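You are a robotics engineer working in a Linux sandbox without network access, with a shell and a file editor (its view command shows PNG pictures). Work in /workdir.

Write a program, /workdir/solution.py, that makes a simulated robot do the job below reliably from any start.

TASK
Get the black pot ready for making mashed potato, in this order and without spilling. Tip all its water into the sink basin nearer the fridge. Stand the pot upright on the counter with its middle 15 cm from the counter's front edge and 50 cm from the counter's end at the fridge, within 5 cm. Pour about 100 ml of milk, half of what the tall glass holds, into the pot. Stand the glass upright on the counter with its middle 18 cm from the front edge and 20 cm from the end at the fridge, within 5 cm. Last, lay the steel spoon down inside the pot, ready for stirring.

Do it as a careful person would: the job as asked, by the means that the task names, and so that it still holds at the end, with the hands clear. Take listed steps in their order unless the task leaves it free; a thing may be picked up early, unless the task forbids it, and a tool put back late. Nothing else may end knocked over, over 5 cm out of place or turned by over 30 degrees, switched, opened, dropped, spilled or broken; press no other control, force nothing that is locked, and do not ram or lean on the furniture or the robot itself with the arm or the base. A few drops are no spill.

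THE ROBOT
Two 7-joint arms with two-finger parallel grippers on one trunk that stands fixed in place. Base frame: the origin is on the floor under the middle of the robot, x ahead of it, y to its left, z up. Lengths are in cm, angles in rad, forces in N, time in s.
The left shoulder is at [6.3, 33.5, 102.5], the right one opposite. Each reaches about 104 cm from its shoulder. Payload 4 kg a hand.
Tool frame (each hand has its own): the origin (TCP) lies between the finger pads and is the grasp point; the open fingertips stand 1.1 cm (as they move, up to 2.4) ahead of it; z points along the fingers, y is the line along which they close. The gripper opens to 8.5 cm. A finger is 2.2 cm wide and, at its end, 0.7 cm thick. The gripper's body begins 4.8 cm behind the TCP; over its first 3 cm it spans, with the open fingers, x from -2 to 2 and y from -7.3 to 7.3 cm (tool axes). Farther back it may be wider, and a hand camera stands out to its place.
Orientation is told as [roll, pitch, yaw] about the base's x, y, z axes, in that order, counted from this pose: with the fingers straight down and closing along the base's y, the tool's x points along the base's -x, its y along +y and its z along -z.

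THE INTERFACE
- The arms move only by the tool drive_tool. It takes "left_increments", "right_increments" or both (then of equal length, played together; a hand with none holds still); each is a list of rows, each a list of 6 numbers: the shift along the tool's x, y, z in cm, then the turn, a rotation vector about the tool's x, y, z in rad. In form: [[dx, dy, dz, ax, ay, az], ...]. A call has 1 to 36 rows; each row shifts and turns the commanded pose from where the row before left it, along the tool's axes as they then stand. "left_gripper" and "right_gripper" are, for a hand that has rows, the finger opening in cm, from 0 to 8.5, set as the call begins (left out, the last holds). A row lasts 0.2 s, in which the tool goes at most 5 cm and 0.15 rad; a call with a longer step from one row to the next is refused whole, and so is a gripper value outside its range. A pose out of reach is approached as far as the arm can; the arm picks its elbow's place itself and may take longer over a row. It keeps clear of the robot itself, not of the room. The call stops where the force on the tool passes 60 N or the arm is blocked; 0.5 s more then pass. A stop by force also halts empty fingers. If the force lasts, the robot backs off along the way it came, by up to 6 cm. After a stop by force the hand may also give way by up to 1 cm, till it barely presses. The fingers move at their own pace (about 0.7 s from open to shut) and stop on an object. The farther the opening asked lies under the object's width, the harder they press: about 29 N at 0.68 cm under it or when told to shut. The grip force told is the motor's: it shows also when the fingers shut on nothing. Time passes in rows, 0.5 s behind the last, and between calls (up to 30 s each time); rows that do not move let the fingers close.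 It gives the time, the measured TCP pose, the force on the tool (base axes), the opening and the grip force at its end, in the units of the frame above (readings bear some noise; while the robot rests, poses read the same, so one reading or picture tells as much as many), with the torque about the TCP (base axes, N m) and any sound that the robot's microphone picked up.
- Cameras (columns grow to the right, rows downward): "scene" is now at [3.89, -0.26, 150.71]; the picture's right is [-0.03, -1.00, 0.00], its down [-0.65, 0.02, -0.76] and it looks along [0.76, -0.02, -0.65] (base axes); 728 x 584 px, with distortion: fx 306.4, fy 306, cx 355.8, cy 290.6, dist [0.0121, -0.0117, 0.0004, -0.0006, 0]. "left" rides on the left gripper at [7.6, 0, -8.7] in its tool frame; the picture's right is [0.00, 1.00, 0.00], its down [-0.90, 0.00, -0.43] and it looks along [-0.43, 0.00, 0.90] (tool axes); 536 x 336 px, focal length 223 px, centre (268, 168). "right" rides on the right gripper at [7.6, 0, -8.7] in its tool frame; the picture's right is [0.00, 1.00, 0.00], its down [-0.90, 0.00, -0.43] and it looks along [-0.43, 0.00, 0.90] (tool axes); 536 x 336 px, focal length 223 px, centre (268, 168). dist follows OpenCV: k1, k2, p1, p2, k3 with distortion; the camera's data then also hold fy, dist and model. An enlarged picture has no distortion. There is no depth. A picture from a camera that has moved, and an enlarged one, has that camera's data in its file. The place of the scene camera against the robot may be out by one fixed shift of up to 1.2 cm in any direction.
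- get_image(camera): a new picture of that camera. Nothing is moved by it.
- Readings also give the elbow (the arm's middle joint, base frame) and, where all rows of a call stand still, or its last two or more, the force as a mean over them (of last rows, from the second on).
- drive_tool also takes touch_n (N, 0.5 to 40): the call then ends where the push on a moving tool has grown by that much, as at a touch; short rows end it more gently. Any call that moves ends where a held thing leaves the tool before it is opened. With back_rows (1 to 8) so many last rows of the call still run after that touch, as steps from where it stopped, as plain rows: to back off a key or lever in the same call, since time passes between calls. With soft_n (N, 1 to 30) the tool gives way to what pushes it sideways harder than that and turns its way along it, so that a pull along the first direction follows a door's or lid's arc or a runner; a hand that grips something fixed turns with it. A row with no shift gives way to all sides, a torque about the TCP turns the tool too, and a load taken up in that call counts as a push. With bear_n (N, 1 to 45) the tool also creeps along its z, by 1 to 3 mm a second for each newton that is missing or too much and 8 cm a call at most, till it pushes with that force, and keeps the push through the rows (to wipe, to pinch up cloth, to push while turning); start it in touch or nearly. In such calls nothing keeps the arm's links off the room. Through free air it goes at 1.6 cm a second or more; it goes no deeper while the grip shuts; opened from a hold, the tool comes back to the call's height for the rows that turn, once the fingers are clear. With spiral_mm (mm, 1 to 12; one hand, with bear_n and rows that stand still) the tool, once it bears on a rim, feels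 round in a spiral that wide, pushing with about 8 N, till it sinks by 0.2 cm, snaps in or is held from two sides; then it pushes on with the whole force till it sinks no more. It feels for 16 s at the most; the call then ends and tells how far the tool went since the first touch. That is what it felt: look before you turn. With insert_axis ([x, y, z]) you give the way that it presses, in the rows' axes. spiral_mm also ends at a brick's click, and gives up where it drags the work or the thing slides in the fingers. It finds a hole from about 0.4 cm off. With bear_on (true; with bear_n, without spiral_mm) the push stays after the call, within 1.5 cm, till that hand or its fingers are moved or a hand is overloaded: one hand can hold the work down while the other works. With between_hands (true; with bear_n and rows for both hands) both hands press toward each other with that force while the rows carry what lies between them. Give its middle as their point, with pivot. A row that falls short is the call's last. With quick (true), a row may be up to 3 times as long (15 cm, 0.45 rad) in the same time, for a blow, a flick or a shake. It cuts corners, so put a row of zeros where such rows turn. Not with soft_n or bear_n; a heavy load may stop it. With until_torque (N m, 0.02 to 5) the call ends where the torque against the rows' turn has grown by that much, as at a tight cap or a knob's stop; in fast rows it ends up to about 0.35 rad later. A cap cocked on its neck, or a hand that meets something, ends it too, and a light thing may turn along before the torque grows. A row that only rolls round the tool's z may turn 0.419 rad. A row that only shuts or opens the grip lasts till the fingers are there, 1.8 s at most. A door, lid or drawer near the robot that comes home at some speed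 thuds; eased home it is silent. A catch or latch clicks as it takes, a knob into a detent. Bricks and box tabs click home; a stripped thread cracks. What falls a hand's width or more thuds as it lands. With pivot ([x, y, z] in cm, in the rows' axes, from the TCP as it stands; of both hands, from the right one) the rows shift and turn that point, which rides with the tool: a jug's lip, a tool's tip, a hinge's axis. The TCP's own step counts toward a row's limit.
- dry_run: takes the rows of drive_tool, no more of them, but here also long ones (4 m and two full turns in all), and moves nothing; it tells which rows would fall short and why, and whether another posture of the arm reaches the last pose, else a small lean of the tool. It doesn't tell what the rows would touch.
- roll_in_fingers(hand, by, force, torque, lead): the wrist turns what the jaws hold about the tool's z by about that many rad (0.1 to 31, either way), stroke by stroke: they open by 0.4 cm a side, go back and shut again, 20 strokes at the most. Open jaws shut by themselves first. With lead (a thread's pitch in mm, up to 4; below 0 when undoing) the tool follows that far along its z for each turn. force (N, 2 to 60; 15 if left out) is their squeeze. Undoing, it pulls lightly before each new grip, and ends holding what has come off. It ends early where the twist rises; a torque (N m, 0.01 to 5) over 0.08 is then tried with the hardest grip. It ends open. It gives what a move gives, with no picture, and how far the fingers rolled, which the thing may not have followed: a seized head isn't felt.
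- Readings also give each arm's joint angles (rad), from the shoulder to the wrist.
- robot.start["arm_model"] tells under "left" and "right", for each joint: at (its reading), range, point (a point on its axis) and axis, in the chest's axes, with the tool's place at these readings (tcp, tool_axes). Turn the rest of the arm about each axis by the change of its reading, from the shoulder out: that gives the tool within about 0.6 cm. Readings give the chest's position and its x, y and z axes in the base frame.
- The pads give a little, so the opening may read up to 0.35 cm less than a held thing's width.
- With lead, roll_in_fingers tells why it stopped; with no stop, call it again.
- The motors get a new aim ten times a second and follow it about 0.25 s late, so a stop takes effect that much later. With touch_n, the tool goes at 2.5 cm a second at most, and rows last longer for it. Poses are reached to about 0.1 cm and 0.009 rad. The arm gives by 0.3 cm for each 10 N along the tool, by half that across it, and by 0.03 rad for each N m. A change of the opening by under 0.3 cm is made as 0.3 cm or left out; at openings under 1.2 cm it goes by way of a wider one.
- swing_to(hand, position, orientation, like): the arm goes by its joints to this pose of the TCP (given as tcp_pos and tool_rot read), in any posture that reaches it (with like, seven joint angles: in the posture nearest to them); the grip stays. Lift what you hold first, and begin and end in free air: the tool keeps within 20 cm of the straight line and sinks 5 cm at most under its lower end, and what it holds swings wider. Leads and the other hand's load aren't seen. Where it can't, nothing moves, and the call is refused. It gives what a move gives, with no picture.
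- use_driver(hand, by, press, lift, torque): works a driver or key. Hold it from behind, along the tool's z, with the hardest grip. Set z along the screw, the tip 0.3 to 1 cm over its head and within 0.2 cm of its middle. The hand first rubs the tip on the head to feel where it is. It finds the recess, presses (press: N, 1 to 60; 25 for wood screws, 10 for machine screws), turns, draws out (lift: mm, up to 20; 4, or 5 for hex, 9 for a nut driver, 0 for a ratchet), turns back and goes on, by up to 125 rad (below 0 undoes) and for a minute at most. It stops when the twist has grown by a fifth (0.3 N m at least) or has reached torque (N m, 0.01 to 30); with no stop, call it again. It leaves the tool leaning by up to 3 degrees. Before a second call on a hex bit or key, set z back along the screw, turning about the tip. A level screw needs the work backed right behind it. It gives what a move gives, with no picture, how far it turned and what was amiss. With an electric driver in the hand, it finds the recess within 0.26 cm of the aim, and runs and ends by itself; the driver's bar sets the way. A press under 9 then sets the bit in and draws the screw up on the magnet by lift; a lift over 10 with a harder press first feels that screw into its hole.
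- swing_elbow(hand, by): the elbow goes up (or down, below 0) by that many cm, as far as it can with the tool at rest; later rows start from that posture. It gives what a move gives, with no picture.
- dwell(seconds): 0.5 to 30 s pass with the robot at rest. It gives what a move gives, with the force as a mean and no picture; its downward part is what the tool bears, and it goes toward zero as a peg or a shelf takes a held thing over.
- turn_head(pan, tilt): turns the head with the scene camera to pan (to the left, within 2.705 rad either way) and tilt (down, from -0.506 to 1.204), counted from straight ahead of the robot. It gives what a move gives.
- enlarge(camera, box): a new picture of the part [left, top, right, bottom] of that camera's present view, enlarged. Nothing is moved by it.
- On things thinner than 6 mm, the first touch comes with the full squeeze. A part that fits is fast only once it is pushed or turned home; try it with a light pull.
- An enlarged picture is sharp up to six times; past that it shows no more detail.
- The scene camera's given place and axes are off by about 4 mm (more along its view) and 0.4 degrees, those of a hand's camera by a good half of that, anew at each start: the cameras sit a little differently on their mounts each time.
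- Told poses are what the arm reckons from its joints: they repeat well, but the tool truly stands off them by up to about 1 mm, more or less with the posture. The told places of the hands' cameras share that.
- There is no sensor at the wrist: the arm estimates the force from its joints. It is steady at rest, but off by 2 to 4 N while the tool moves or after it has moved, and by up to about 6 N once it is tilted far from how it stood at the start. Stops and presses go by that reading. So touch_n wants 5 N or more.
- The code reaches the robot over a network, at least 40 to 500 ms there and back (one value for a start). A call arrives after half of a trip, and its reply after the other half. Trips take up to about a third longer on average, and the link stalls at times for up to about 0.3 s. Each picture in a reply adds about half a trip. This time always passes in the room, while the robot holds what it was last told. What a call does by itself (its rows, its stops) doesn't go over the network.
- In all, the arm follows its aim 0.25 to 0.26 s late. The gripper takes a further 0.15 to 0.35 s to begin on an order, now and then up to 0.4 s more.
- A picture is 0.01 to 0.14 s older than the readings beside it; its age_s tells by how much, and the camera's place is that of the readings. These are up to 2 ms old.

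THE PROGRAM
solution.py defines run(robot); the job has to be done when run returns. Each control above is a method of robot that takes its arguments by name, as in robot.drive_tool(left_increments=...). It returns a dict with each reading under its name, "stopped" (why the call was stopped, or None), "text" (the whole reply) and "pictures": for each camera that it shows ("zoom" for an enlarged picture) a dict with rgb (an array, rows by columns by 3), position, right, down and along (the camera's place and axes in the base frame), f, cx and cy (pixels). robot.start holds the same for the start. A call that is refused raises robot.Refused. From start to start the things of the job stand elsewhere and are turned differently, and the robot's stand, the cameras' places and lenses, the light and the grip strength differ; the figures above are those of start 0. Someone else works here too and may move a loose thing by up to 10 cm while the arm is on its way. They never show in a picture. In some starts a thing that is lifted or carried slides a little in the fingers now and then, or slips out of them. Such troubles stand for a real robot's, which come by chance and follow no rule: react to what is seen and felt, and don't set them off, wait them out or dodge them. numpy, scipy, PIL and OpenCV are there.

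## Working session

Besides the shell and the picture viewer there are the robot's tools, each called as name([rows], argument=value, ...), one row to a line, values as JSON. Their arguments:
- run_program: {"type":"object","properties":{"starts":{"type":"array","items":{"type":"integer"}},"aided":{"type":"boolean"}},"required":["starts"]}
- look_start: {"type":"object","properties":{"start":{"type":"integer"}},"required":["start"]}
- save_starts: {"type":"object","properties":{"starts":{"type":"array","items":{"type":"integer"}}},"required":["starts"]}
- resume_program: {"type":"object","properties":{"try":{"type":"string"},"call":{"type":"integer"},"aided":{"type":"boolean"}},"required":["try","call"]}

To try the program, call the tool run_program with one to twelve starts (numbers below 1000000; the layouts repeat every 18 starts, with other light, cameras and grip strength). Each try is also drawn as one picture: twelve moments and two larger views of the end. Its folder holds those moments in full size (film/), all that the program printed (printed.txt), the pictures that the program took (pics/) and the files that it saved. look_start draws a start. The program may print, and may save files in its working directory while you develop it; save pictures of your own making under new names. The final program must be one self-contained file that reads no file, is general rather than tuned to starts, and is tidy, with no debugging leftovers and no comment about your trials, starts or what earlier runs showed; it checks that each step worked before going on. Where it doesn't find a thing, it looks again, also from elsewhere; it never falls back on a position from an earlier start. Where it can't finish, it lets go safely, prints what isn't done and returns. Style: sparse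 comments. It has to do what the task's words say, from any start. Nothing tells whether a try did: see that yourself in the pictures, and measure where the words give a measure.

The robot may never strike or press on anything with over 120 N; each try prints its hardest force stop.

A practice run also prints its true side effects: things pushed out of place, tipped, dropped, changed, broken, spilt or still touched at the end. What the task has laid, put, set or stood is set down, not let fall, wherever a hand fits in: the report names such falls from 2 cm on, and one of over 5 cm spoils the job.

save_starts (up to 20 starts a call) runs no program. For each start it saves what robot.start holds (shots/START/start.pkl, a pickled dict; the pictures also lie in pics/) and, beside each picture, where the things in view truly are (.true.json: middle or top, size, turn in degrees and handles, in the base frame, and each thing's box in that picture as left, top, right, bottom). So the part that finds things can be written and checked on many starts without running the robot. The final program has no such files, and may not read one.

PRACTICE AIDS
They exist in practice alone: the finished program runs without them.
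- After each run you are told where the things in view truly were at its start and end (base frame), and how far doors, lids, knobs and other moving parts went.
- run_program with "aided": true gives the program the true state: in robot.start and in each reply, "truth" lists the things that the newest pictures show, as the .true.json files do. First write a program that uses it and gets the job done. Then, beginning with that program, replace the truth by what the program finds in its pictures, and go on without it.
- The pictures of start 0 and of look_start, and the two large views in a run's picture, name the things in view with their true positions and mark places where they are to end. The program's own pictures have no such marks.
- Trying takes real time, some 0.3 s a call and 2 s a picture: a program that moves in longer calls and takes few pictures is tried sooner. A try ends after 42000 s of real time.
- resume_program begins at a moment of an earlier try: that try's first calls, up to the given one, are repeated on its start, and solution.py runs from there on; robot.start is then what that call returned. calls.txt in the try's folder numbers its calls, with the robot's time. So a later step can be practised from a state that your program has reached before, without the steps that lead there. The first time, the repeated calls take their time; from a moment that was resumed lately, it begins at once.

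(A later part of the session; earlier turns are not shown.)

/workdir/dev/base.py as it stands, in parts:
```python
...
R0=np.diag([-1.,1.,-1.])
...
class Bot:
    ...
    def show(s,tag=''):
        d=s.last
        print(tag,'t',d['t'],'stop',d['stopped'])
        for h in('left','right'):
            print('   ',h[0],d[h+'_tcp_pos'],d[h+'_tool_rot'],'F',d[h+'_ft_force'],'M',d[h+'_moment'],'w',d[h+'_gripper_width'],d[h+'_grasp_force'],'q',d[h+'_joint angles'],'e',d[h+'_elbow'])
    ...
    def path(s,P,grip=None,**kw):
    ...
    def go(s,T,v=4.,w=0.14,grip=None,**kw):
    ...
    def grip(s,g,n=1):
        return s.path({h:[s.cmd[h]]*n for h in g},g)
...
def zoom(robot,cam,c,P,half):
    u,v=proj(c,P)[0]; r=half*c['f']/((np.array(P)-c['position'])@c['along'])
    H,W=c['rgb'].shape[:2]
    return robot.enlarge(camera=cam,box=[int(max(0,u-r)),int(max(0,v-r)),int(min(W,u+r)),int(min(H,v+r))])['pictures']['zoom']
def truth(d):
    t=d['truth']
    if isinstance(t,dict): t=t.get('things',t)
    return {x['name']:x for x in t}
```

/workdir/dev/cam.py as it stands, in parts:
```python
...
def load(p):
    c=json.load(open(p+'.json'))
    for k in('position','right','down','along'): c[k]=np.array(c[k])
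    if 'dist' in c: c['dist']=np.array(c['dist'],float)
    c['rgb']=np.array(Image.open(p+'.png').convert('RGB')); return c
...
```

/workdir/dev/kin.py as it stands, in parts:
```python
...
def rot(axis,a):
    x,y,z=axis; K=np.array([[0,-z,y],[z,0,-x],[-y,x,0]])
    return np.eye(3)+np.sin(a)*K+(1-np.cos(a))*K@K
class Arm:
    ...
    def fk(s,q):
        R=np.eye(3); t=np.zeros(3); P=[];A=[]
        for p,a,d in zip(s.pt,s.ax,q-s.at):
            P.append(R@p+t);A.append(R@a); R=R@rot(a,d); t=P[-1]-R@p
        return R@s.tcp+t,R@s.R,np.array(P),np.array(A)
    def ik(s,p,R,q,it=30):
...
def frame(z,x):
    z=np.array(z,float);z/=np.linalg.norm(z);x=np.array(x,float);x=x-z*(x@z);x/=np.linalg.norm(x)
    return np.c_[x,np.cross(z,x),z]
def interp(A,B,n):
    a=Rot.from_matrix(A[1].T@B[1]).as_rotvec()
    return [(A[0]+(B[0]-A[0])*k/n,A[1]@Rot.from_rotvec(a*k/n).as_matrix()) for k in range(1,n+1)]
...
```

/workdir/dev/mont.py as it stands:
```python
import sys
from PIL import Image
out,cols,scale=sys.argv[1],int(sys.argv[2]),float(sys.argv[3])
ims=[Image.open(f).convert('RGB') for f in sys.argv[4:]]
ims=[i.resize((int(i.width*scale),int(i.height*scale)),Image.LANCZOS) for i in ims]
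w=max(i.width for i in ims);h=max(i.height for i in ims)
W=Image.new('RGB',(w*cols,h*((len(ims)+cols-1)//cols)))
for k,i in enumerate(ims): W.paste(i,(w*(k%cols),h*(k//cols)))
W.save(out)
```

View /workdir/runs/003_start0/film.png

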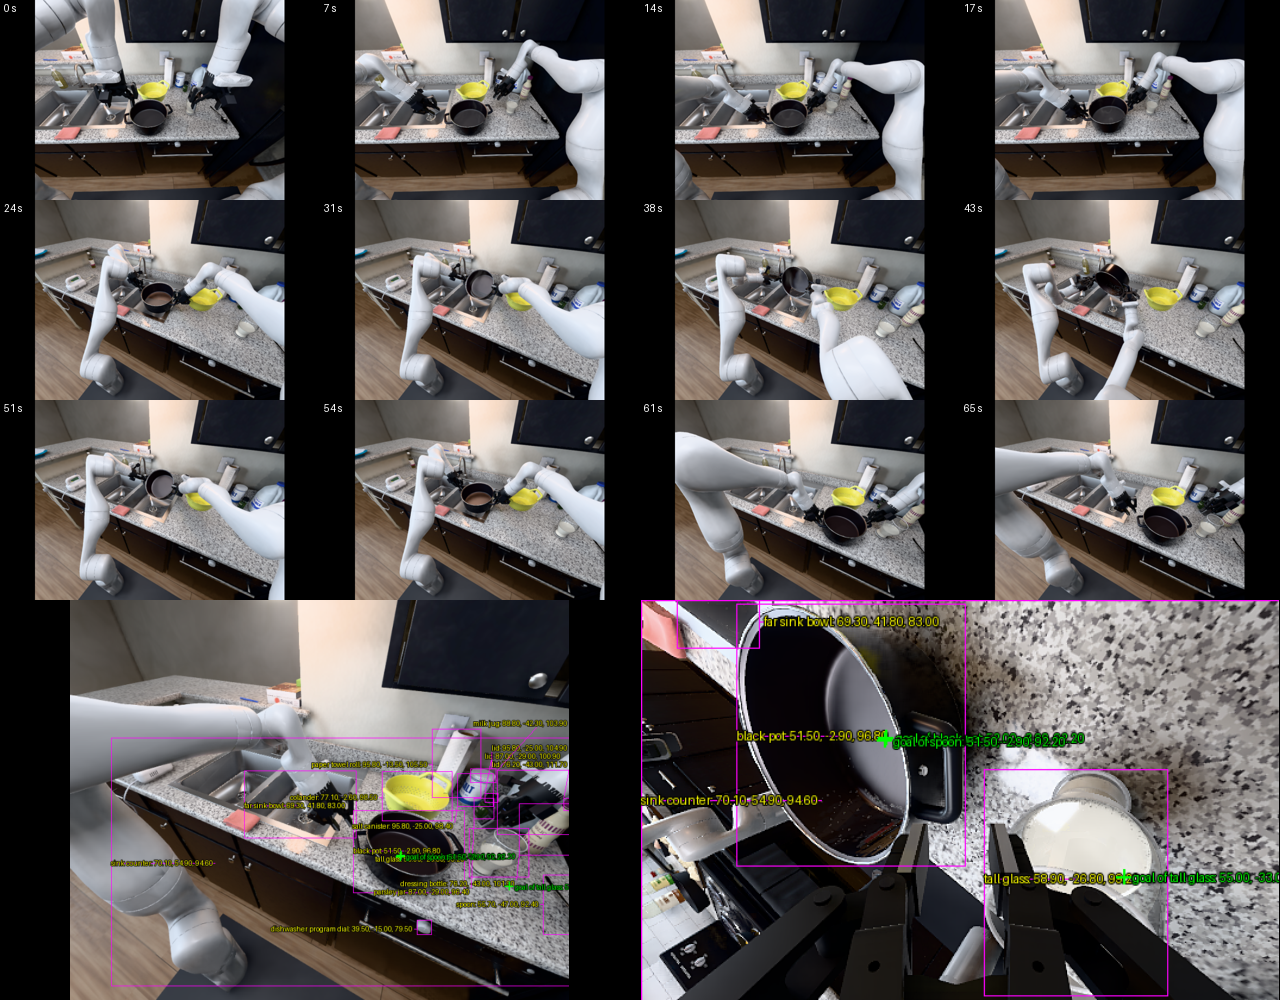

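```bash
cd /workdir; cat >> dev/kin.py <<'EOF'
def solve(A,p,R,seed,it=60):
    q=np.array(seed,float)
    for k in range(6):
        q[2]*=0.3; q,ok=A.ik(p,R,q)
    return q,ok
def side_R(phi,dip):
    phi,dip=np.radians([phi,dip])
    return frame([np.cos(phi)*np.cos(dip),np.sin(phi)*np.cos(dip),-np.sin(dip)],Z)
EOF
cat > dev/e3.py <<'EOF'
def run(robot):
    np.set_printoptions(precision=2,suppress=True)
    b=Bot(robot); T=truth(robot.start)
    G=np.array(T['tall glass']['centre']); G[2]=91.5; C=np.array(T['black pot']['centre'])
    A={h:Arm(robot.start,h) for h in('left','right')}
    def swing(h,p,R,seed):
        q,ok=solve(A[h],p,R,seed); print('ik',q,ok)
        b.last=robot.swing_to(hand=h,position=[*map(float,p)],orientation=[*map(float,Rot.from_matrix(R@R0).as_euler('xyz'))],like=[*map(float,q)])
        b.cmd[h]=(np.array(p,float),R); b.show('swing')
    def pics(*cams):
        for c in cams:
            d=robot.get_image(camera=c); t=truth(d)
            if 'tall glass' in t:
                if c==cams[0]: print('   TRUE',t['tall glass'])
                if c!='right': zoom(robot,c,d['pictures'][c],t['tall glass']['centre'],11)
    R=side_R(-35,10); fw=np.r_[R[:2,2],0]; fw/=np.linalg.norm(fw)
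    g=G+[0,0,4.0]-0.5*fw
    swing('right',g-16*fw+[0,0,14],R,[1.3,0.5,0,2.2,-1.8,-1.4,0])
    b.go({'right':(g-16*fw,R)}); b.show('pre'); d=robot.get_image(camera='right'); zoom(robot,'right',d['pictures']['right'],G+[0,0,7.5],10)
    b.go({'right':(g-8*fw,R)}); pics('right')
    b.go({'right':(g,R)},v=1,touch_n=8); b.show('at'); pics('right')
    b.grip({'right':0},5); b.show('grip'); pics('right')
    b.go({'right':(g+[0,0,3],R)},v=1); b.show('lift'); pics('right')
    b.go({'right':(g+[0,0,13],R)},v=1.5)
    RL=side_R(-70,-8)
    swing('left',np.array([44,27,108.]),RL,[-1.2,0.5,0,2.2,2,-1.4,0]) if 0 else b.go({'left':([36,28,122],None)})
    sd=np.cross(Z,fw)
    def pose(t):
        Q=rot(fw,-np.radians(t)); lip=np.r_[C[:2],np.interp(t,[0,30,55,75,90],[119.5,117,112,109,108])]-3*sd
        return lip+Q@(g-(G+[0,0,15]+4*sd)),Q@R
    b.go({'right':pose(0)},v=1.5); b.show('over'); pics('scene','right')
    for top in(55,60,64,68,72,76):
        ts=np.r_[np.linspace(0,top-6,14)[1:],np.linspace(top-6,top,7)[1:]]
        b.path({'right':[pose(t) for t in ts]}); pics('scene'); b.last=robot.dwell(seconds=4); b.show('tilt %d'%top); pics('scene','right')
        b.path({'right':[pose(t) for t in np.linspace(top,0,16)[1:]]}); b.last=robot.dwell(seconds=1.5); b.show('up'); pics('scene','right')
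    b.go({'right':(g+[0,0,13],R)},v=1.5)
    b.go({'right':(g+[0,0,1],R)},v=1.5)
    b.go({'right':(g-[0,0,1],R)},v=.2,touch_n=6); b.show('down')
    b.grip({'right':8.5},4)
    b.go({'right':(g-12*fw,R)},v=2); pics('right')
EOF
cat dev/base.py dev/kin.py dev/e3.py > solution.py
cd dev; python3 -c "
from kin import *
import pickle
np.set_printoptions(precision=2,suppress=True)
st=pickle.load(open('../shots/0/start.pkl','rb')); A=Arm(st,'right')
R=side_R(-35,10); p=np.array([59,-26.3,109.5])-16.5*np.r_[R[:2,2],0]
for s in(-1.8,1.8):
  q,ok=solve(A,p,R,[1.3,0.5,0,2.2,s,-1.4,0]); print(q,ok)
for k in np.linspace(0,1,9):
  a,B,P,_=A.fk(A.at+(q-A.at)*k); print(a,P[5],P[3])
"
```

```text
[ 1.16  0.45  0.    2.07 -1.83 -1.54  0.61] True
[ 2.02  1.29  1.81  2.1   3.05 -0.54  2.  ] True
[ 32.4  -19.15 122.87] [ 32.43 -19.15 153.82] [  6.07 -33.59 144.57]
[ 46.03 -25.73 117.  ] [ 39.49 -14.86 145.23] [ 11.48 -29.12 144.03]
[ 57.31 -29.52 116.61] [ 43.03 -10.26 136.18] [ 14.93 -22.96 142.36]
[ 66.03 -25.68 119.09] [ 43.53  -6.33 127.91] [ 15.96 -15.9  139.62]
[ 70.27 -15.3  118.79] [ 41.78  -3.48 121.34] [ 14.41  -8.82 135.88]
[ 68.92  -5.37 113.26] [ 38.42  -1.6  116.98] [ 10.43  -2.62 131.27]
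[ 63.44  -2.66 106.17] [ 33.81  -0.36 114.8 ] [  4.48   1.93 125.9 ]
[ 55.83  -8.01 103.93] [ 27.93   0.41 114.34] [ -2.77   4.27 119.95]
[ 45.69 -16.98 109.5 ] [ 20.72   0.51 114.86] [-10.49   4.11 113.57]
```

```bash
cd /workdir/dev; python3 -c "
from kin import *
import pickle
np.set_printoptions(precision=2,suppress=True)
st=pickle.load(open('../shots/0/start.pkl','rb')); A=Arm(st,'right')
R=side_R(-35,10); p=np.array([59,-26.3,118.5])-16.5*np.r_[R[:2,2],0]
q,ok=solve(A,p,R,[1.3,0.5,0,2.2,-1.8,-1.4,0]); print(q,ok)
for k in np.linspace(0,1,9):
  a,B,P,_=A.fk(A.at+(q-A.at)*k); print(a,P[5],P[3])
"; cd ..; sed -i 's/g-16\*fw+\[0,0,14\]/g-16*fw+[0,0,23]/' dev/e3.py; cat dev/base.py dev/kin.py dev/e3.py > solution.py
```

```text
[ 1.16  0.28  0.    1.94 -1.83 -1.62  0.9 ] True
[ 32.4  -19.15 122.87] [ 32.43 -19.15 153.82] [  6.07 -33.59 144.57]
[ 37.46  -4.74 121.54] [ 33.15 -15.66 150.18] [  7.36 -32.75 144.55]
[ 40.68   7.84 124.1 ] [ 33.12 -12.24 146.4 ] [  8.5  -31.7  144.48]
[ 44.28  15.72 128.25] [ 32.38  -9.02 142.54] [  9.47 -30.49 144.35]
[ 49.13  17.73 130.91] [ 30.99  -6.12 138.66] [ 10.25 -29.11 144.17]
[ 53.95  14.06 129.98] [ 29.02  -3.64 134.8 ] [ 10.83 -27.61 143.94]
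[ 56.15   5.74 125.72] [ 26.58  -1.68 131.02] [ 11.17 -26.   143.66]
[ 53.55  -5.49 120.72] [ 23.77  -0.28 127.36] [ 11.28 -24.32 143.32]
[ 45.69 -16.98 118.5 ] [ 20.72   0.5  123.87] [ 11.14 -22.6  142.94]
```

run_program(starts=[0], aided=true)

```text
start 0: the program ran to its end; ended at 135 s after 96 calls; force stops 0; side effects: none; picture: runs/004_start0/film.png
truly, at the start (base frame, cm): black pot middle [50.6, 4.5, 96.8], turned -163.0 degrees; far sink bowl middle [69.3, 41.8, 83.0], turned 180.0 degrees; sink counter middle [70.1, 54.9, 94.6], turned 180.0 degrees; tall glass middle [59.0, -26.3, 99.0], turned 55.0 degrees; counter beside the fridge top [57.0, -31.0, 91.5], turned 180.0 degrees; spoon middle [55.7, -47.0, 92.4], turned -168.0 degrees; dishwasher program dial middle [39.5, -15.0, 79.5], turned to 0.0 degrees (shut 0.0, open 240.0)
truly, at the end (base frame, cm): black pot middle [50.6, 4.5, 96.8], turned -163.0 degrees; far sink bowl middle [69.3, 41.8, 83.0], turned 180.0 degrees; sink counter middle [70.1, 54.9, 94.6], turned 180.0 degrees; tall glass middle [59.1, -26.2, 99.0], turned 55.0 degrees; counter beside the fridge top [57.0, -31.0, 91.5], turned 180.0 degrees; spoon middle [55.7, -47.0, 92.4], turned -168.0 degrees; dishwasher program dial middle [39.5, -15.0, 79.5], turned to 0.0 degrees (shut 0.0, open 240.0); colander middle [75.3, 1.5, 98.5], turned -148.0 degrees; dressing bottle middle [76.2, -43.0, 101.9], turned -158.0 degrees; parsley jar middle [87.0, -29.0, 96.4], turned 180.0 degrees; pink dishcloth middle [41.7, 54.7, 92.8], its own corners [[45.3, 59.4, 92.2], [44.8, 59.7, 92.6], [43.4, 61.2, 92.6], [45.3, 59.6, 93.7]], 28% lying open; lid middle [87.0, -29.0, 100.9], turned 180.0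 degrees; lid middle [76.2, -43.0, 111.7], turned -158.0 degrees
truly, parts that move: dishwasher program dial turns from 0 (shut) to 240 (open) degrees: 0 at the start, 0 to 0 on the way, 0 at the end; dishwasher power button slides from 0 (shut) to 2 (open) mm: -0 at the start, -0 to -0 on the way, -0 at the end; dishwasher start button slides from 0 (shut) to 2 (open) mm: -0 at the start, -0 to -0 on the way, -0 at the end
[35.97, 28.03, 121.99] [0.002, 0.0, 0.0] F [0.3, 0.3, 0.6] M [-0.17, 0.04, 0.21] w 8.53 0.0 q [0.26, 0.0, 0.099, 1.3, 0.002, 1.841, 2.981] e [6.21, 33.5, 144.61]
    r [46.19, -0.86, 108.48] [-0.014, 1.394, 2.519] F [0.5, 1.8, -4.9] M [0.08, 0.15, -0.25] w 6.31 28.4 q [1.368, 0.721, 0.159, 1.553, -1.969, -1.609, 0.853] e [12.1, -5.9, 134.01]
   TRUE {'name': 'tall glass', 'centre': [46.7, -1.2, 112.1], 'size': [9.2, 9.0, 15.0], 'yaw': 55.0, 'tilt': 0, 'foot_top_z': [104.6, 119.6]}
   TRUE {'name': 'tall glass', 'centre': [44.3, -4.6, 111.0], 'size': [9.2, 9.0, 15.0], 'yaw': 56.0, 'tilt': 76, 'foot_top_z': [104.7, 117.3]}
tilt 76 t 115.8 stop None
    l [35.96, 28.03, 121.99] [0.002, 0.0, 0.0] F [0.4, 0.3, 0.7] M [-0.17, 0.04, 0.21] w 8.53 0.0 q [0.26, 0.0, 0.099, 1.3, 0.002, 1.841, 2.981] e [6.21, 33.5, 144.61]
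    r [41.8, -7.13, 110.16] [1.525, 0.246, -2.36] F [1.0, 1.5, -3.5] M [0.24, 0.32, -0.24] w 6.31 28.2 q [1.339, 0.717, 0.082, 1.66, -1.995, -1.831, 2.035] e [12.88, -6.1, 134.07]
   TRUE {'name': 'tall glass', 'centre': [44.3, -4.6, 111.0], 'size': [9.2, 9.0, 15.0], 'yaw': 56.0, 'tilt': 76, 'foot_top_z': [104.7, 117.4]}
up t 121.7 stop None
    l [35.96, 28.03, 121.99] [0.002, 0.0, 0.0] F [0.4, 0.8, 1.1] M [-0.25, 0.05, 0.22] w 8.53 0.1 q [0.26, 0.0, 0.099, 1.3, 0.002, 1.841, 2.981] e [6.21, 33.5, 144.61]
    r [46.2, -0.83, 108.5] [-0.009, 1.398, 2.524] F [-1.4, 1.4, -1.5] M [0.53, 0.39, 0.07] w 6.31 28.0 q [1.401, 0.724, 0.213, 1.555, -1.988, -1.583, 0.864] e [11.31, -5.49, 133.9]
   TRUE {'name': 'tall glass', 'centre': [46.7, -1.1, 112.1], 'size': [9.2, 9.0, 15.0], 'yaw': 55.0, 'tilt': 0, 'foot_top_z': [104.6, 119.6]}
STOP stopped in row 8 (right hand): the force on the tool changed by as much as was asked; the commanded pose now lies on the row's line, as far along as the tool got
down t 130.8 stop stopped in row 8 (right hand): the force on the tool changed by as much as was asked; the commanded pose now lies on the row's line, as far along as the tool got
    l [35.96, 28.03, 121.99] [0.002, 0.0, 0.0] F [-0.2, 0.9, 1.7] M [-0.26, -0.03, 0.21] w 8.53 0.1 q [0.26, 0.0, 0.099, 1.3, 0.002, 1.841, 2.981] e [6.21, 33.5, 144.61]
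    r [58.53, -25.91, 95.37] [-0.007, 1.397, 2.527] F [1.0, 2.2, -2.0] M [0.33, 0.45, -0.34] w 6.31 28.2 q [0.977, 0.831, 0.353, 2.138, -1.421, -1.107, 0.157] e [23.91, -7.39, 130.71]
   TRUE {'name': 'tall glass', 'centre': [59.1, -26.2, 99.0], 'size': [9.2, 9.0, 15.0], 'yaw': 55.0, 'tilt': 0, 'foot_top_z': [91.5, 106.5]}
```

```bash
cd /workdir; grep -v '^    l' runs/004_start0/printed.txt | sed -e "s/'name': 'tall glass', //; s/'size': \[[^]]*\], //" | head -24 | cut -c1-200; cd runs/004_start0/pics; ls *.png | tr '\n' ' '; python3 /workdir/dev/mont.py /tmp/a.png 3 1.2 003_right.png 004_zoom.png 006_right.png 008_right.png 010_right.png 012_right.png
```

```text
ik [ 1.16  0.28  0.    1.94 -1.83 -1.62  0.9 ] True
swing t 10.8 stop None
    r [45.49, -16.87, 118.52] [-0.019, 1.394, 2.517] F [0.3, 1.0, 0.6] M [0.34, 0.21, -0.14] w 8.53 0.1 q [1.147, 0.276, -0.017, 1.946, -1.827, -1.621, 0.89] e [11.19, -22.8, 143.0]
pre t 12.9 stop None
    r [45.49, -16.85, 95.45] [-0.002, 1.396, 2.527] F [0.1, 1.1, -0.6] M [0.18, -0.09, -0.03] w 8.53 0.1 q [1.155, 0.806, -0.007, 2.133, -1.803, -1.445, 0.197] e [18.8, -5.41, 131.6]
   TRUE {'centre': [59.0, -26.3, 99.0], 'yaw': 55.0, 'tilt': 0, 'foot_top_z': [91.5, 106.5]}
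at t 17.9 stop None
    r [58.57, -26.0, 95.42] [0.002, 1.396, 2.531] F [0.6, 2.1, -0.9] M [0.0, 0.03, -0.41] w 8.53 0.0 q [0.843, 0.812, 0.166, 2.131, -1.4, -1.237, 0.185] e [26.82, -10.5, 131.42]
   TRUE {'centre': [59.0, -26.3, 99.0], 'yaw': 55.0, 'tilt': 0, 'foot_top_z': [91.5, 106.5]}
grip t 20.1 stop None
    r [58.54, -26.0, 95.42] [-0.003, 1.396, 2.527] F [-0.2, 1.7, -1.3] M [-0.04, 0.04, -0.23] w 6.31 28.9 q [0.843, 0.812, 0.166, 2.131, -1.4, -1.237, 0.183] e [26.7, -10.51, 131.41]
   TRUE {'centre': [59.0, -26.3, 99.0], 'yaw': 55.0, 'tilt': 0, 'foot_top_z': [91.5, 106.5]}
lift t 21.4 stop None
    r [58.6, -26.03, 98.42] [-0.007, 1.394, 2.522] F [0.5, 0.7, -5.0] M [0.16, 0.1, -0.24] w 6.31 28.6 q [0.846, 0.728, 0.173, 2.131, -1.417, -1.225, 0.269] e [25.02, -12.3, 133.8]
   TRUE {'centre': [59.1, -26.3, 102.0], 'yaw': 55.0, 'tilt': 0, 'foot_top_z': [94.5, 109.5]}
over t 29.3 stop None
    r [46.22, -0.89, 108.48] [0.002, 1.396, 2.531] F [-1.4, 1.1, -3.5] M [0.43, 0.17, -0.07] w 6.31 28.7 q [1.279, 0.723, 0.016, 1.546, -1.913, -1.682, 0.827] e [14.49, -6.5, 134.0]
   TRUE {'centre': [46.8, -1.2, 112.1], 'yaw': 55.0, 'tilt': 0, 'foot_top_z': [104.6, 119.6]}
   TRUE {'centre': [44.2, -4.8, 111.1], 'yaw': 55.0, 'tilt': 55, 'foot_top_z': [103.0, 119.2]}
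tilt 55 t 38.8 stop None
    r [42.05, -6.88, 109.01] [1.45, 0.604, -2.393] F [1.4, 1.8, -3.7] M [0.35, 0.37, -0.26] w 6.31 28.6 q [1.288, 0.702, -0.002, 1.669, -1.988, -1.817, 1.658] e [14.09, -7.1, 134.6]
   TRUE {'centre': [44.2, -4.8, 111.1], 'yaw': 55.0, 'tilt': 55, 'foot_top_z': [103.0, 119.2]}
up t 44.7 stop None
    r [46.22, -0.89, 108.54] [-0.018, 1.395, 2.517] F [-0.5, 2.3, -3.4] M [0.27, 0.26, -0.16] w 6.31 28.7 q [1.318, 0.717, 0.077, 1.553, -1.936, -1.648, 0.836] e [13.4, -6.29, 134.19]
000_left.png 000_right.png 000_scene.png 004_right.png 005_zoom.png 007_right.png 010_right.png 012_right.png 014_right.png 020_scene.png 021_zoom.png 022_right.png 024_scene.png 025_zoom.png 027_scene.png 028_zoom.png 029_right.png 033_scene.png 034_zoom.png 035_right.png 037_scene.png 038_zoom.png 040_scene.png 041_zoom.png 042_right.png 046_scene.png 047_zoom.png 048_right.png 050_scene.png 051_zoom.png 053_scene.png 054_zoom.png 055_right.png 059_scene.png 060_zoom.png 061_right.png 063_scene.png 064_zoom.png 066_scene.png 067_zoom.png 068_right.png 072_scene.png 073_zoom.png 074_right.png 076_scene.png 077_zoom.png 079_scene.png 080_zoom.png 081_right.png 085_scene.png 086_zoom.png 087_right.png 089_scene.png 090_zoom.png 092_scene.png 093_zoom.png 094_right.png 097_scene.png 098_zoom.png 099_right.png 106_right.png Traceback (most recent call last):
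  File "/workdir/dev/mont.py", line 4, in <module>
    ims=[Image.open(f).convert('RGB') for f in sys.argv[4:]]
         ~~~~~~~~~~^^^
    fp = builtins.open(filename, "rb")
FileNotFoundError: [Errno 2] No such file or directory: '003_right.png'
```

View /tmp/a.png

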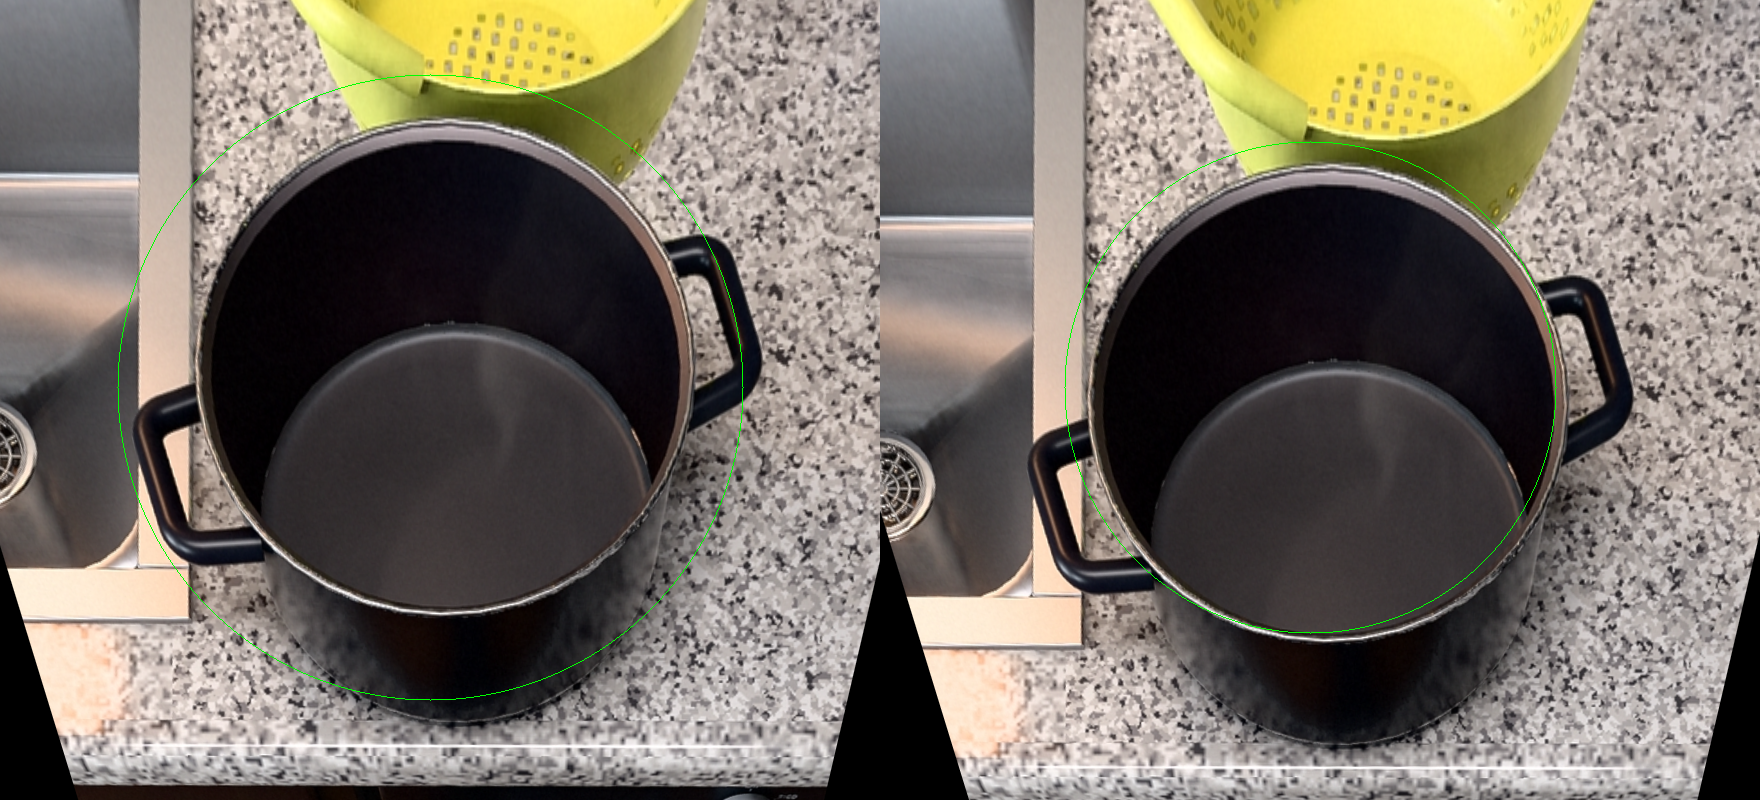

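```bash
cd /workdir/runs/004_start0/pics; python3 /workdir/dev/mont.py /tmp/a.png 3 1 004_right.png 007_right.png 012_right.png 022_right.png 068_right.png 099_right.png;  python3 /workdir/dev/mont.py /tmp/b.png 4 .6 005_zoom.png 021_zoom.png 028_zoom.png 051_zoom.png 064_zoom.png 077_zoom.png 090_zoom.png 098_zoom.png
```

```text
(no output)
```

View /tmp/a.png

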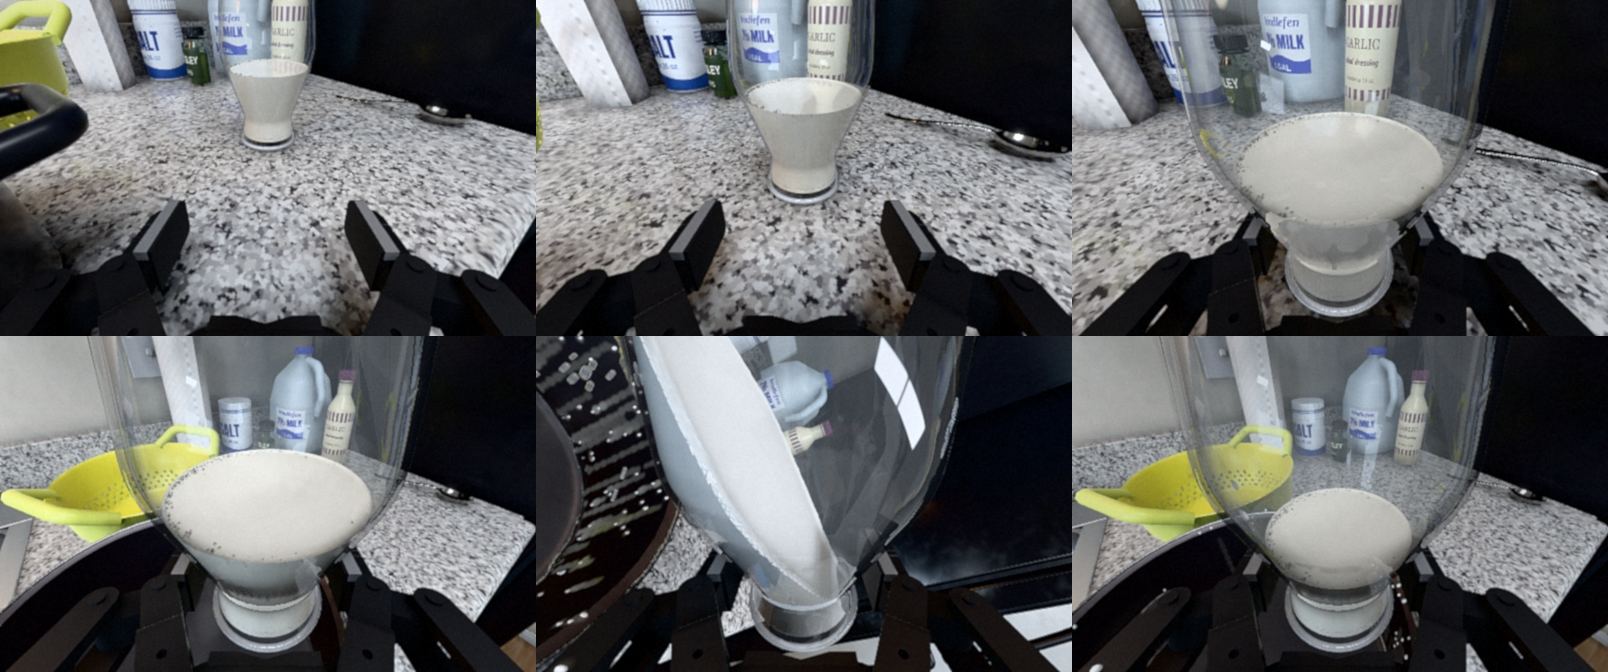

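View /tmp/b.png

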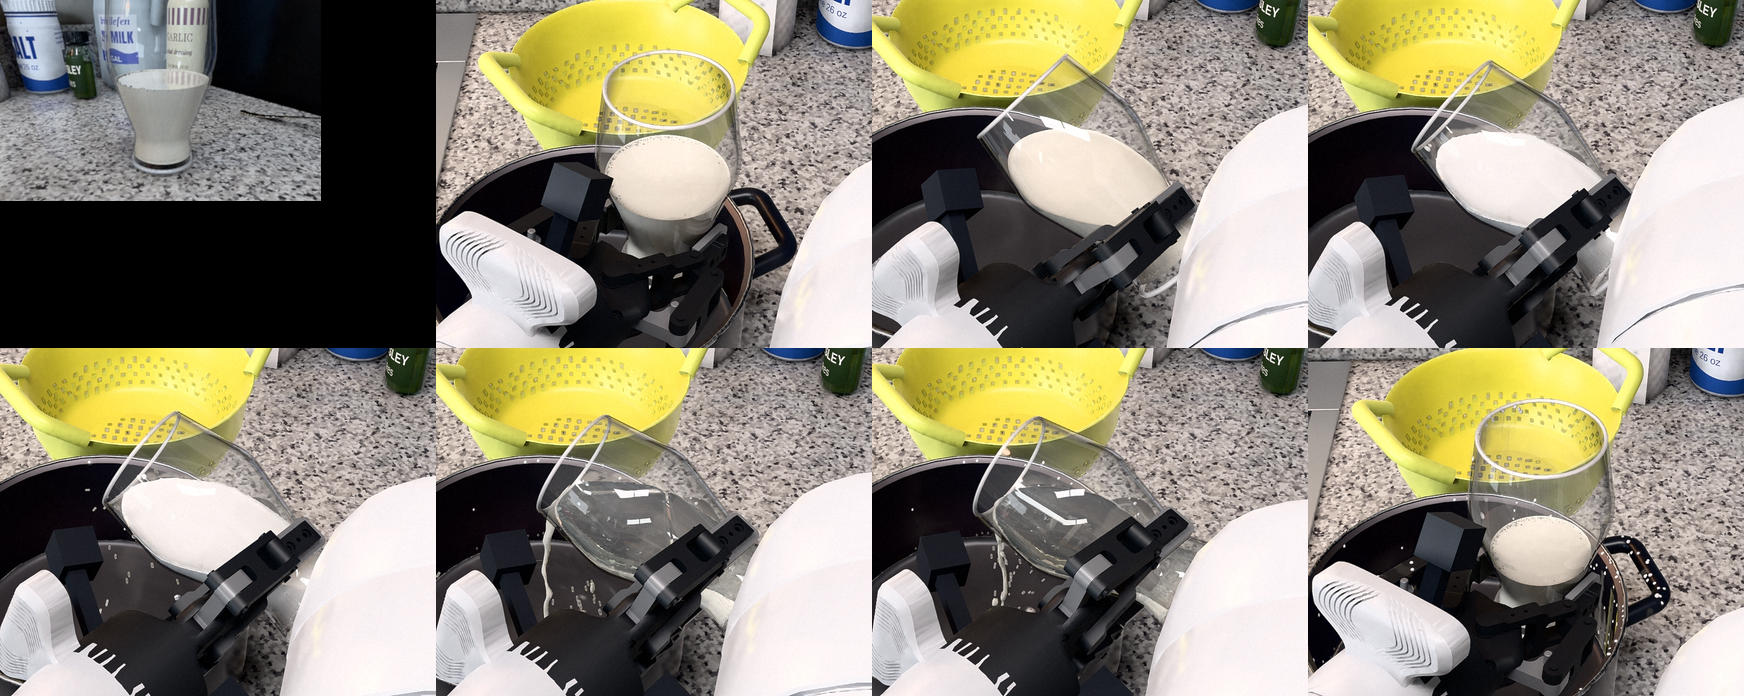

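```bash
cd /workdir; cat > dev/e4.py <<'EOF'
def run(robot):
    np.set_printoptions(precision=2,suppress=True)
    b=Bot(robot); T=truth(robot.start)
    G=np.array(T['tall glass']['centre']); G[2]=91.5
    A={h:Arm(robot.start,h) for h in('left','right')}
    def pic(c): return robot.get_image(camera=c)['pictures'][c]
    def swing(h,p,R,seed):
        q,ok=solve(A[h],p,R,seed); print('ik',q,ok)
        b.last=robot.swing_to(hand=h,position=[*map(float,p)],orientation=[*map(float,Rot.from_matrix(R@R0).as_euler('xyz'))],like=[*map(float,q)])
        b.cmd[h]=(np.array(p,float),R); b.show('swing')
    robot.turn_head(pan=0,tilt=0.75)
    b.go({'left':([40,20,124],side_R(-90,90)),'right':([40,-20,124],side_R(90,90))}); b.show('q')
    b.go({'left':([42,16,122],side_R(-80,50)),'right':([42,-16,122],side_R(80,50))}); b.show('mid'); pic('left'); pic('right')
    b.go({'left':([32,30,122],side_R(-25,42)),'right':([30,-38,122],side_R(15,42))}); b.show('survey'); pic('left'); pic('right'); c=pic('scene')
    zoom(robot,'scene',c,[55,-30,92],27); zoom(robot,'scene',c,[58,25,92],35); zoom(robot,'scene',c,[85,60,105],20); zoom(robot,'scene',c,[75,1,100],17)
    b.go({'left':([50,28,128],side_R(10,-5)),'right':([50,-30,128],side_R(0,-15))}); b.show('level'); pic('left'); pic('right')
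    b.go({'left':([50,22,112],side_R(-40,5))}); pic('left')
    b.go({'left':([32,40,122],side_R(-25,42))})
    R=side_R(-75,-14); fw=np.r_[R[:2,2],0]; fw/=np.linalg.norm(fw)
    b.go({'right':([50,-15,128],side_R(-30,-10))}); b.show('a')
    b.go({'right':([33,-25,128],side_R(-75,-10))}); b.show('a'); pic('right')
    R=side_R(-50,8); fw=np.r_[R[:2,2],0]; fw/=np.linalg.norm(fw)
    b.go({'right':([42,-22,118],R)}); b.show('a')
    g=G+[0,0,3.6]-0.5*fw
    b.go({'right':(g-12*fw+[0,0,22],R)}); b.show('a')
    R=side_R(-35,8); fw=np.r_[R[:2,2],0]; fw/=np.linalg.norm(fw); g=G+[0,0,3.6]-0.5*fw
    b.go({'right':(g-12*fw+[0,0,15],R)}); b.go({'right':(g-12*fw,R)}); b.show('pre'); c=pic('right')
    zoom(robot,'right',c,G+[0,0,4],5.5)
    b.go({'right':(g,R)},v=1,touch_n=8); b.grip({'right':0},5); b.show('grip')
    b.go({'right':(g+[0,0,3],R)},v=1); b.go({'right':([55,-20,116],R)},v=1.5); b.show('up')
    b.go({'left':([48,-2,120],side_R(-70,0))}); b.show('obs')
    d=robot.get_image(camera='left'); c=d['pictures']['left']; t=truth(d)['tall glass']; print(t)
    zoom(robot,'left',c,t['centre'],9)
    for dz in(-4,4): zoom(robot,'left',c,np.array(t['centre'])+[0,0,dz],5)
    b.go({'left':([32,30,122],side_R(-25,42))})
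    b.go({'right':(g+[0,0,2],R)},v=1.5); b.go({'right':(g-[0,0,1],R)},v=.2,touch_n=6); b.grip({'right':8.5},4); b.go({'right':(g-12*fw,R)},v=2)
EOF
cat dev/base.py dev/kin.py dev/e4.py > solution.py
```

```text
(no output)
```

run_program(starts=[0], aided=true)

```text
start 0: the program ran to its end; ended at 63 s after 42 calls; force stops 0; side effects: none; picture: runs/005_start0/film.png
truly, at the start (base frame, cm): black pot middle [50.6, 4.5, 96.8], turned -163.0 degrees; far sink bowl middle [69.3, 41.8, 83.0], turned 180.0 degrees; sink counter middle [70.1, 54.9, 94.6], turned 180.0 degrees; tall glass middle [59.0, -26.3, 99.0], turned 55.0 degrees; counter beside the fridge top [57.0, -31.0, 91.5], turned 180.0 degrees; spoon middle [55.7, -47.0, 92.4], turned -168.0 degrees; dishwasher program dial middle [39.5, -15.0, 79.5], turned to 0.0 degrees (shut 0.0, open 240.0)
truly, at the end (base frame, cm): black pot middle [50.6, 4.5, 96.8], turned -163.0 degrees; far sink bowl middle [69.3, 41.8, 83.0], turned 180.0 degrees; sink counter middle [70.1, 54.9, 94.6], turned 180.0 degrees; tall glass middle [59.0, -26.7, 99.0], turned 60.0 degrees; counter beside the fridge top [57.0, -31.0, 91.5], turned 180.0 degrees; spoon middle [55.7, -47.0, 92.4], turned -168.0 degrees; dishwasher power button middle [40.4, -9.0, 78.9], slid to -0.0 (shut 0.0, open 0.2); dishwasher start button middle [40.4, -43.0, 78.9], slid to -0.0 (shut 0.0, open 0.2); colander middle [75.3, 1.5, 98.5], turned -148.0 degrees; dressing bottle middle [76.2, -43.0, 101.9], turned -158.0 degrees; lid middle [76.2, -43.0, 111.7], turned -158.0 degrees
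truly, parts that move: dishwasher program dial turns from 0 (shut) to 240 (open) degrees: 0 at the start, 0 to 0 on the way, 0 at the end; dishwasher power button slides from 0 (shut) to 2 (open) mm: -0 at the start, -0 to -0 on the way, -0 at the end; dishwasher start button slides from 0 (shut) to 2 (open) mm: -0 at the start, -0 to -0 on the way, -0 at the end
2, -0.059, 1.881, -0.677, 1.3, 0.192] e [18.91, 6.21, 94.11]
a t 26.1 stop None
    l [22.5, 32.85, 131.88] [-0.014, 0.853, -3.063] F [-0.1, -0.5, 0.8] M [-0.17, 0.08, 0.33] w 8.53 0.0 q [-0.159, -0.81, -0.038, 1.658, -0.044, 1.442, 0.019] e [-24.21, 28.71, 131.49]
    r [37.04, -23.78, 118.39] [0.548, 1.3, 2.841] F [0.2, -0.1, 0.1] M [0.14, 0.02, -0.06] w 8.53 0.1 q [-1.73, -1.726, -0.215, 1.981, -0.922, 1.48, 0.211] e [12.01, 8.11, 95.79]
a t 27.4 stop None
    l [22.5, 32.85, 131.88] [-0.014, 0.853, -3.063] F [-0.9, -1.2, 2.2] M [-0.11, 0.17, 0.42] w 8.53 0.1 q [-0.159, -0.812, -0.038, 1.658, -0.044, 1.442, 0.019] e [-24.21, 28.71, 131.49]
    r [45.56, -18.25, 115.92] [0.552, 1.3, 2.843] F [0.6, 1.7, -0.4] M [0.04, 0.03, -0.1] w 8.53 0.1 q [-1.843, -1.792, -0.298, 1.759, -1.059, 1.567, -0.038] e [16.49, 6.72, 93.09]
pre t 29.5 stop None
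    l [22.5, 32.85, 131.88] [-0.014, 0.854, -3.063] F [-0.1, -0.2, 1.6] M [-0.22, 0.14, 0.31] w 8.53 0.1 q [-0.159, -0.81, -0.038, 1.658, -0.044, 1.442, 0.019] e [-24.21, 28.71, 131.49]
    r [41.05, -21.09, 102.04] [0.4, 1.29, 2.96] F [-0.6, 1.6, 1.5] M [0.37, 0.36, -0.06] w 8.53 0.0 q [-1.641, -2.115, -0.358, 2.297, -1.255, 1.494, 0.159] e [7.9, 2.81, 80.5]
grip t 37.8 stop None
    l [22.5, 32.85, 131.88] [-0.014, 0.854, -3.063] F [-0.2, -0.2, 1.5] M [-0.21, 0.13, 0.28] w 8.53 0.0 q [-0.159, -0.81, -0.038, 1.658, -0.044, 1.442, 0.019] e [-24.21, 28.71, 131.49]
    r [51.01, -27.68, 100.59] [0.401, 1.288, 2.962] F [-1.7, 2.0, 0.2] M [0.25, 0.07, -0.11] w 0.0 23.5 q [-1.913, -2.101, -0.536, 2.318, -1.637, 1.382, 0.281] e [17.5, 1.31, 80.91]
up t 42.3 stop None
    l [22.51, 32.85, 131.88] [-0.014, 0.854, -3.063] F [0.4, -1.1, 1.2] M [-0.1, 0.14, 0.4] w 8.53 0.0 q [-0.159, -0.81, -0.038, 1.656, -0.044, 1.442, 0.019] e [-24.21, 28.71, 131.49]
    r [50.64, -21.24, 121.75] [0.398, 1.288, 2.958] F [0.8, 1.3, 1.8] M [0.34, 0.27, -0.32] w 0.0 23.7 q [-1.911, -1.599, -0.311, 1.874, -1.353, 1.468, 0.304] e [19.49, 6.82, 101.09]
obs t 46.8 stop None
    l [57.32, 4.64, 130.13] [-1.777, 1.553, 0.672] F [0.4, 1.2, 3.1] M [0.11, 0.81, 0.28] w 8.53 0.1 q [2.004, -0.307, 1.445, 2.058, 0.3, -0.429, 0.051] e [12.09, 43.6, 142.8]
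    r [50.65, -21.24, 121.71] [0.402, 1.288, 2.961] F [-1.0, 1.7, 0.2] M [0.16, 0.02, 0.0] w 0.0 23.2 q [-1.911, -1.6, -0.311, 1.874, -1.353, 1.466, 0.304] e [19.5, 6.8, 100.97]
{'name': 'tall glass', 'centre': [59.0, -26.7, 99.0], 'size': [9.2, 9.0, 15.0], 'yaw': 60.0, 'tilt': 0, 'foot_top_z': [91.5, 106.5]}
```

```bash
cd /workdir; head -18 runs/005_start0/printed.txt | sed 's/F \[.*\] w/w/' | cut -c1-200; cd runs/005_start0/pics; ls *.png | tr '\n' ' '; python3 /workdir/dev/mont.py /tmp/a.png 3 1 $(ls *left.png *right.png | sed -n 3,11p);  python3 /workdir/dev/mont.py /tmp/b.png 3 .8 $(ls *scene.png *zoom.png | sed -n 2,6p)
```

```text
q t 4.1 stop None
    l [40.01, 20.04, 123.97] [0.005, 0.0, 1.574] w 8.53 0.1 q [0.45, 0.166, 0.122, 1.049, -0.024, 1.932, 1.23] e [12.6, 30.41, 144.0]
    r [40.06, -19.99, 123.95] [0.002, -0.004, -1.572] w 8.53 0.0 q [0.478, 0.164, 0.152, 1.052, -0.023, 1.927, 1.232] e [12.39, -30.31, 144.0]
mid t 6.0 stop None
    l [41.98, 16.04, 122.03] [0.002, 0.695, 1.747] w 8.53 0.0 q [0.168, 0.024, 0.258, 1.508, -0.698, 1.55, 1.48] e [7.31, 33.4, 144.49]
    r [42.08, -15.99, 121.97] [0.002, 0.696, -1.747] w 8.53 0.0 q [0.194, 0.023, 0.284, 1.513, -0.7, 1.543, 1.482] e [7.19, -33.29, 144.5]
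survey t 8.6 stop None
    l [31.96, 30.03, 121.92] [0.007, 0.841, 2.712] w 8.53 0.0 q [-0.168, -0.62, 0.211, 1.998, -0.497, 1.169, 0.869] e [-18.1, 29.52, 136.8]
    r [30.02, -37.97, 121.98] [0.004, 0.841, -2.878] w 8.53 0.0 q [-0.251, -0.639, 0.36, 1.979, -0.424, 1.208, 0.908] e [-18.3, -27.39, 136.4]
level t 14.0 stop None
    l [47.71, 28.24, 127.21] [-1.201, 1.541, 2.046] w 8.53 0.1 q [-0.072, -0.394, -0.419, 2.388, -0.88, -0.55, 0.653] e [-10.39, 32.41, 141.19]
    r [46.84, -31.31, 127.1] [2.932, 1.475, -0.171] w 8.53 0.1 q [-1.51, -0.709, -0.599, 2.529, -2.182, 1.253, 1.962] e [3.7, -5.49, 134.2]
a t 22.7 stop None
    l [22.5, 32.84, 131.88] [-0.016, 0.853, -3.063] w 8.53 0.0 q [-0.159, -0.81, -0.038, 1.656, -0.044, 1.442, 0.019] e [-24.21, 28.71, 131.49]
    r [46.23, -16.28, 126.85] [1.984, 1.464, -1.636] w 8.53 0.1 q [-1.724, -1.705, -0.276, 1.998, -1.374, 1.194, 0.316] e [11.78, 8.3, 96.71]
a t 24.5 stop None
    l [22.51, 32.85, 131.88] [-0.014, 0.853, -3.063] w 8.53 0.0 q [-0.159, -0.81, -0.038, 1.658, -0.044, 1.442, 0.019] e [-24.21, 28.71, 131.49]
    r [29.86, -26.88, 129.79] [2.302, 1.349, -2.096] w 8.53 0.0 q [-1.901, -1.772, -0.059, 1.881, -0.677, 1.3, 0.192] e [18.91, 6.21, 94.11]
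000_left.png 000_right.png 000_scene.png 005_left.png 006_right.png 008_left.png 009_right.png 010_scene.png 011_zoom.png 012_zoom.png 013_zoom.png 014_zoom.png 017_left.png 018_right.png 020_left.png 026_right.png 032_right.png 033_zoom.png 041_left.png 042_zoom.png 043_zoom.png 044_zoom.png 
```

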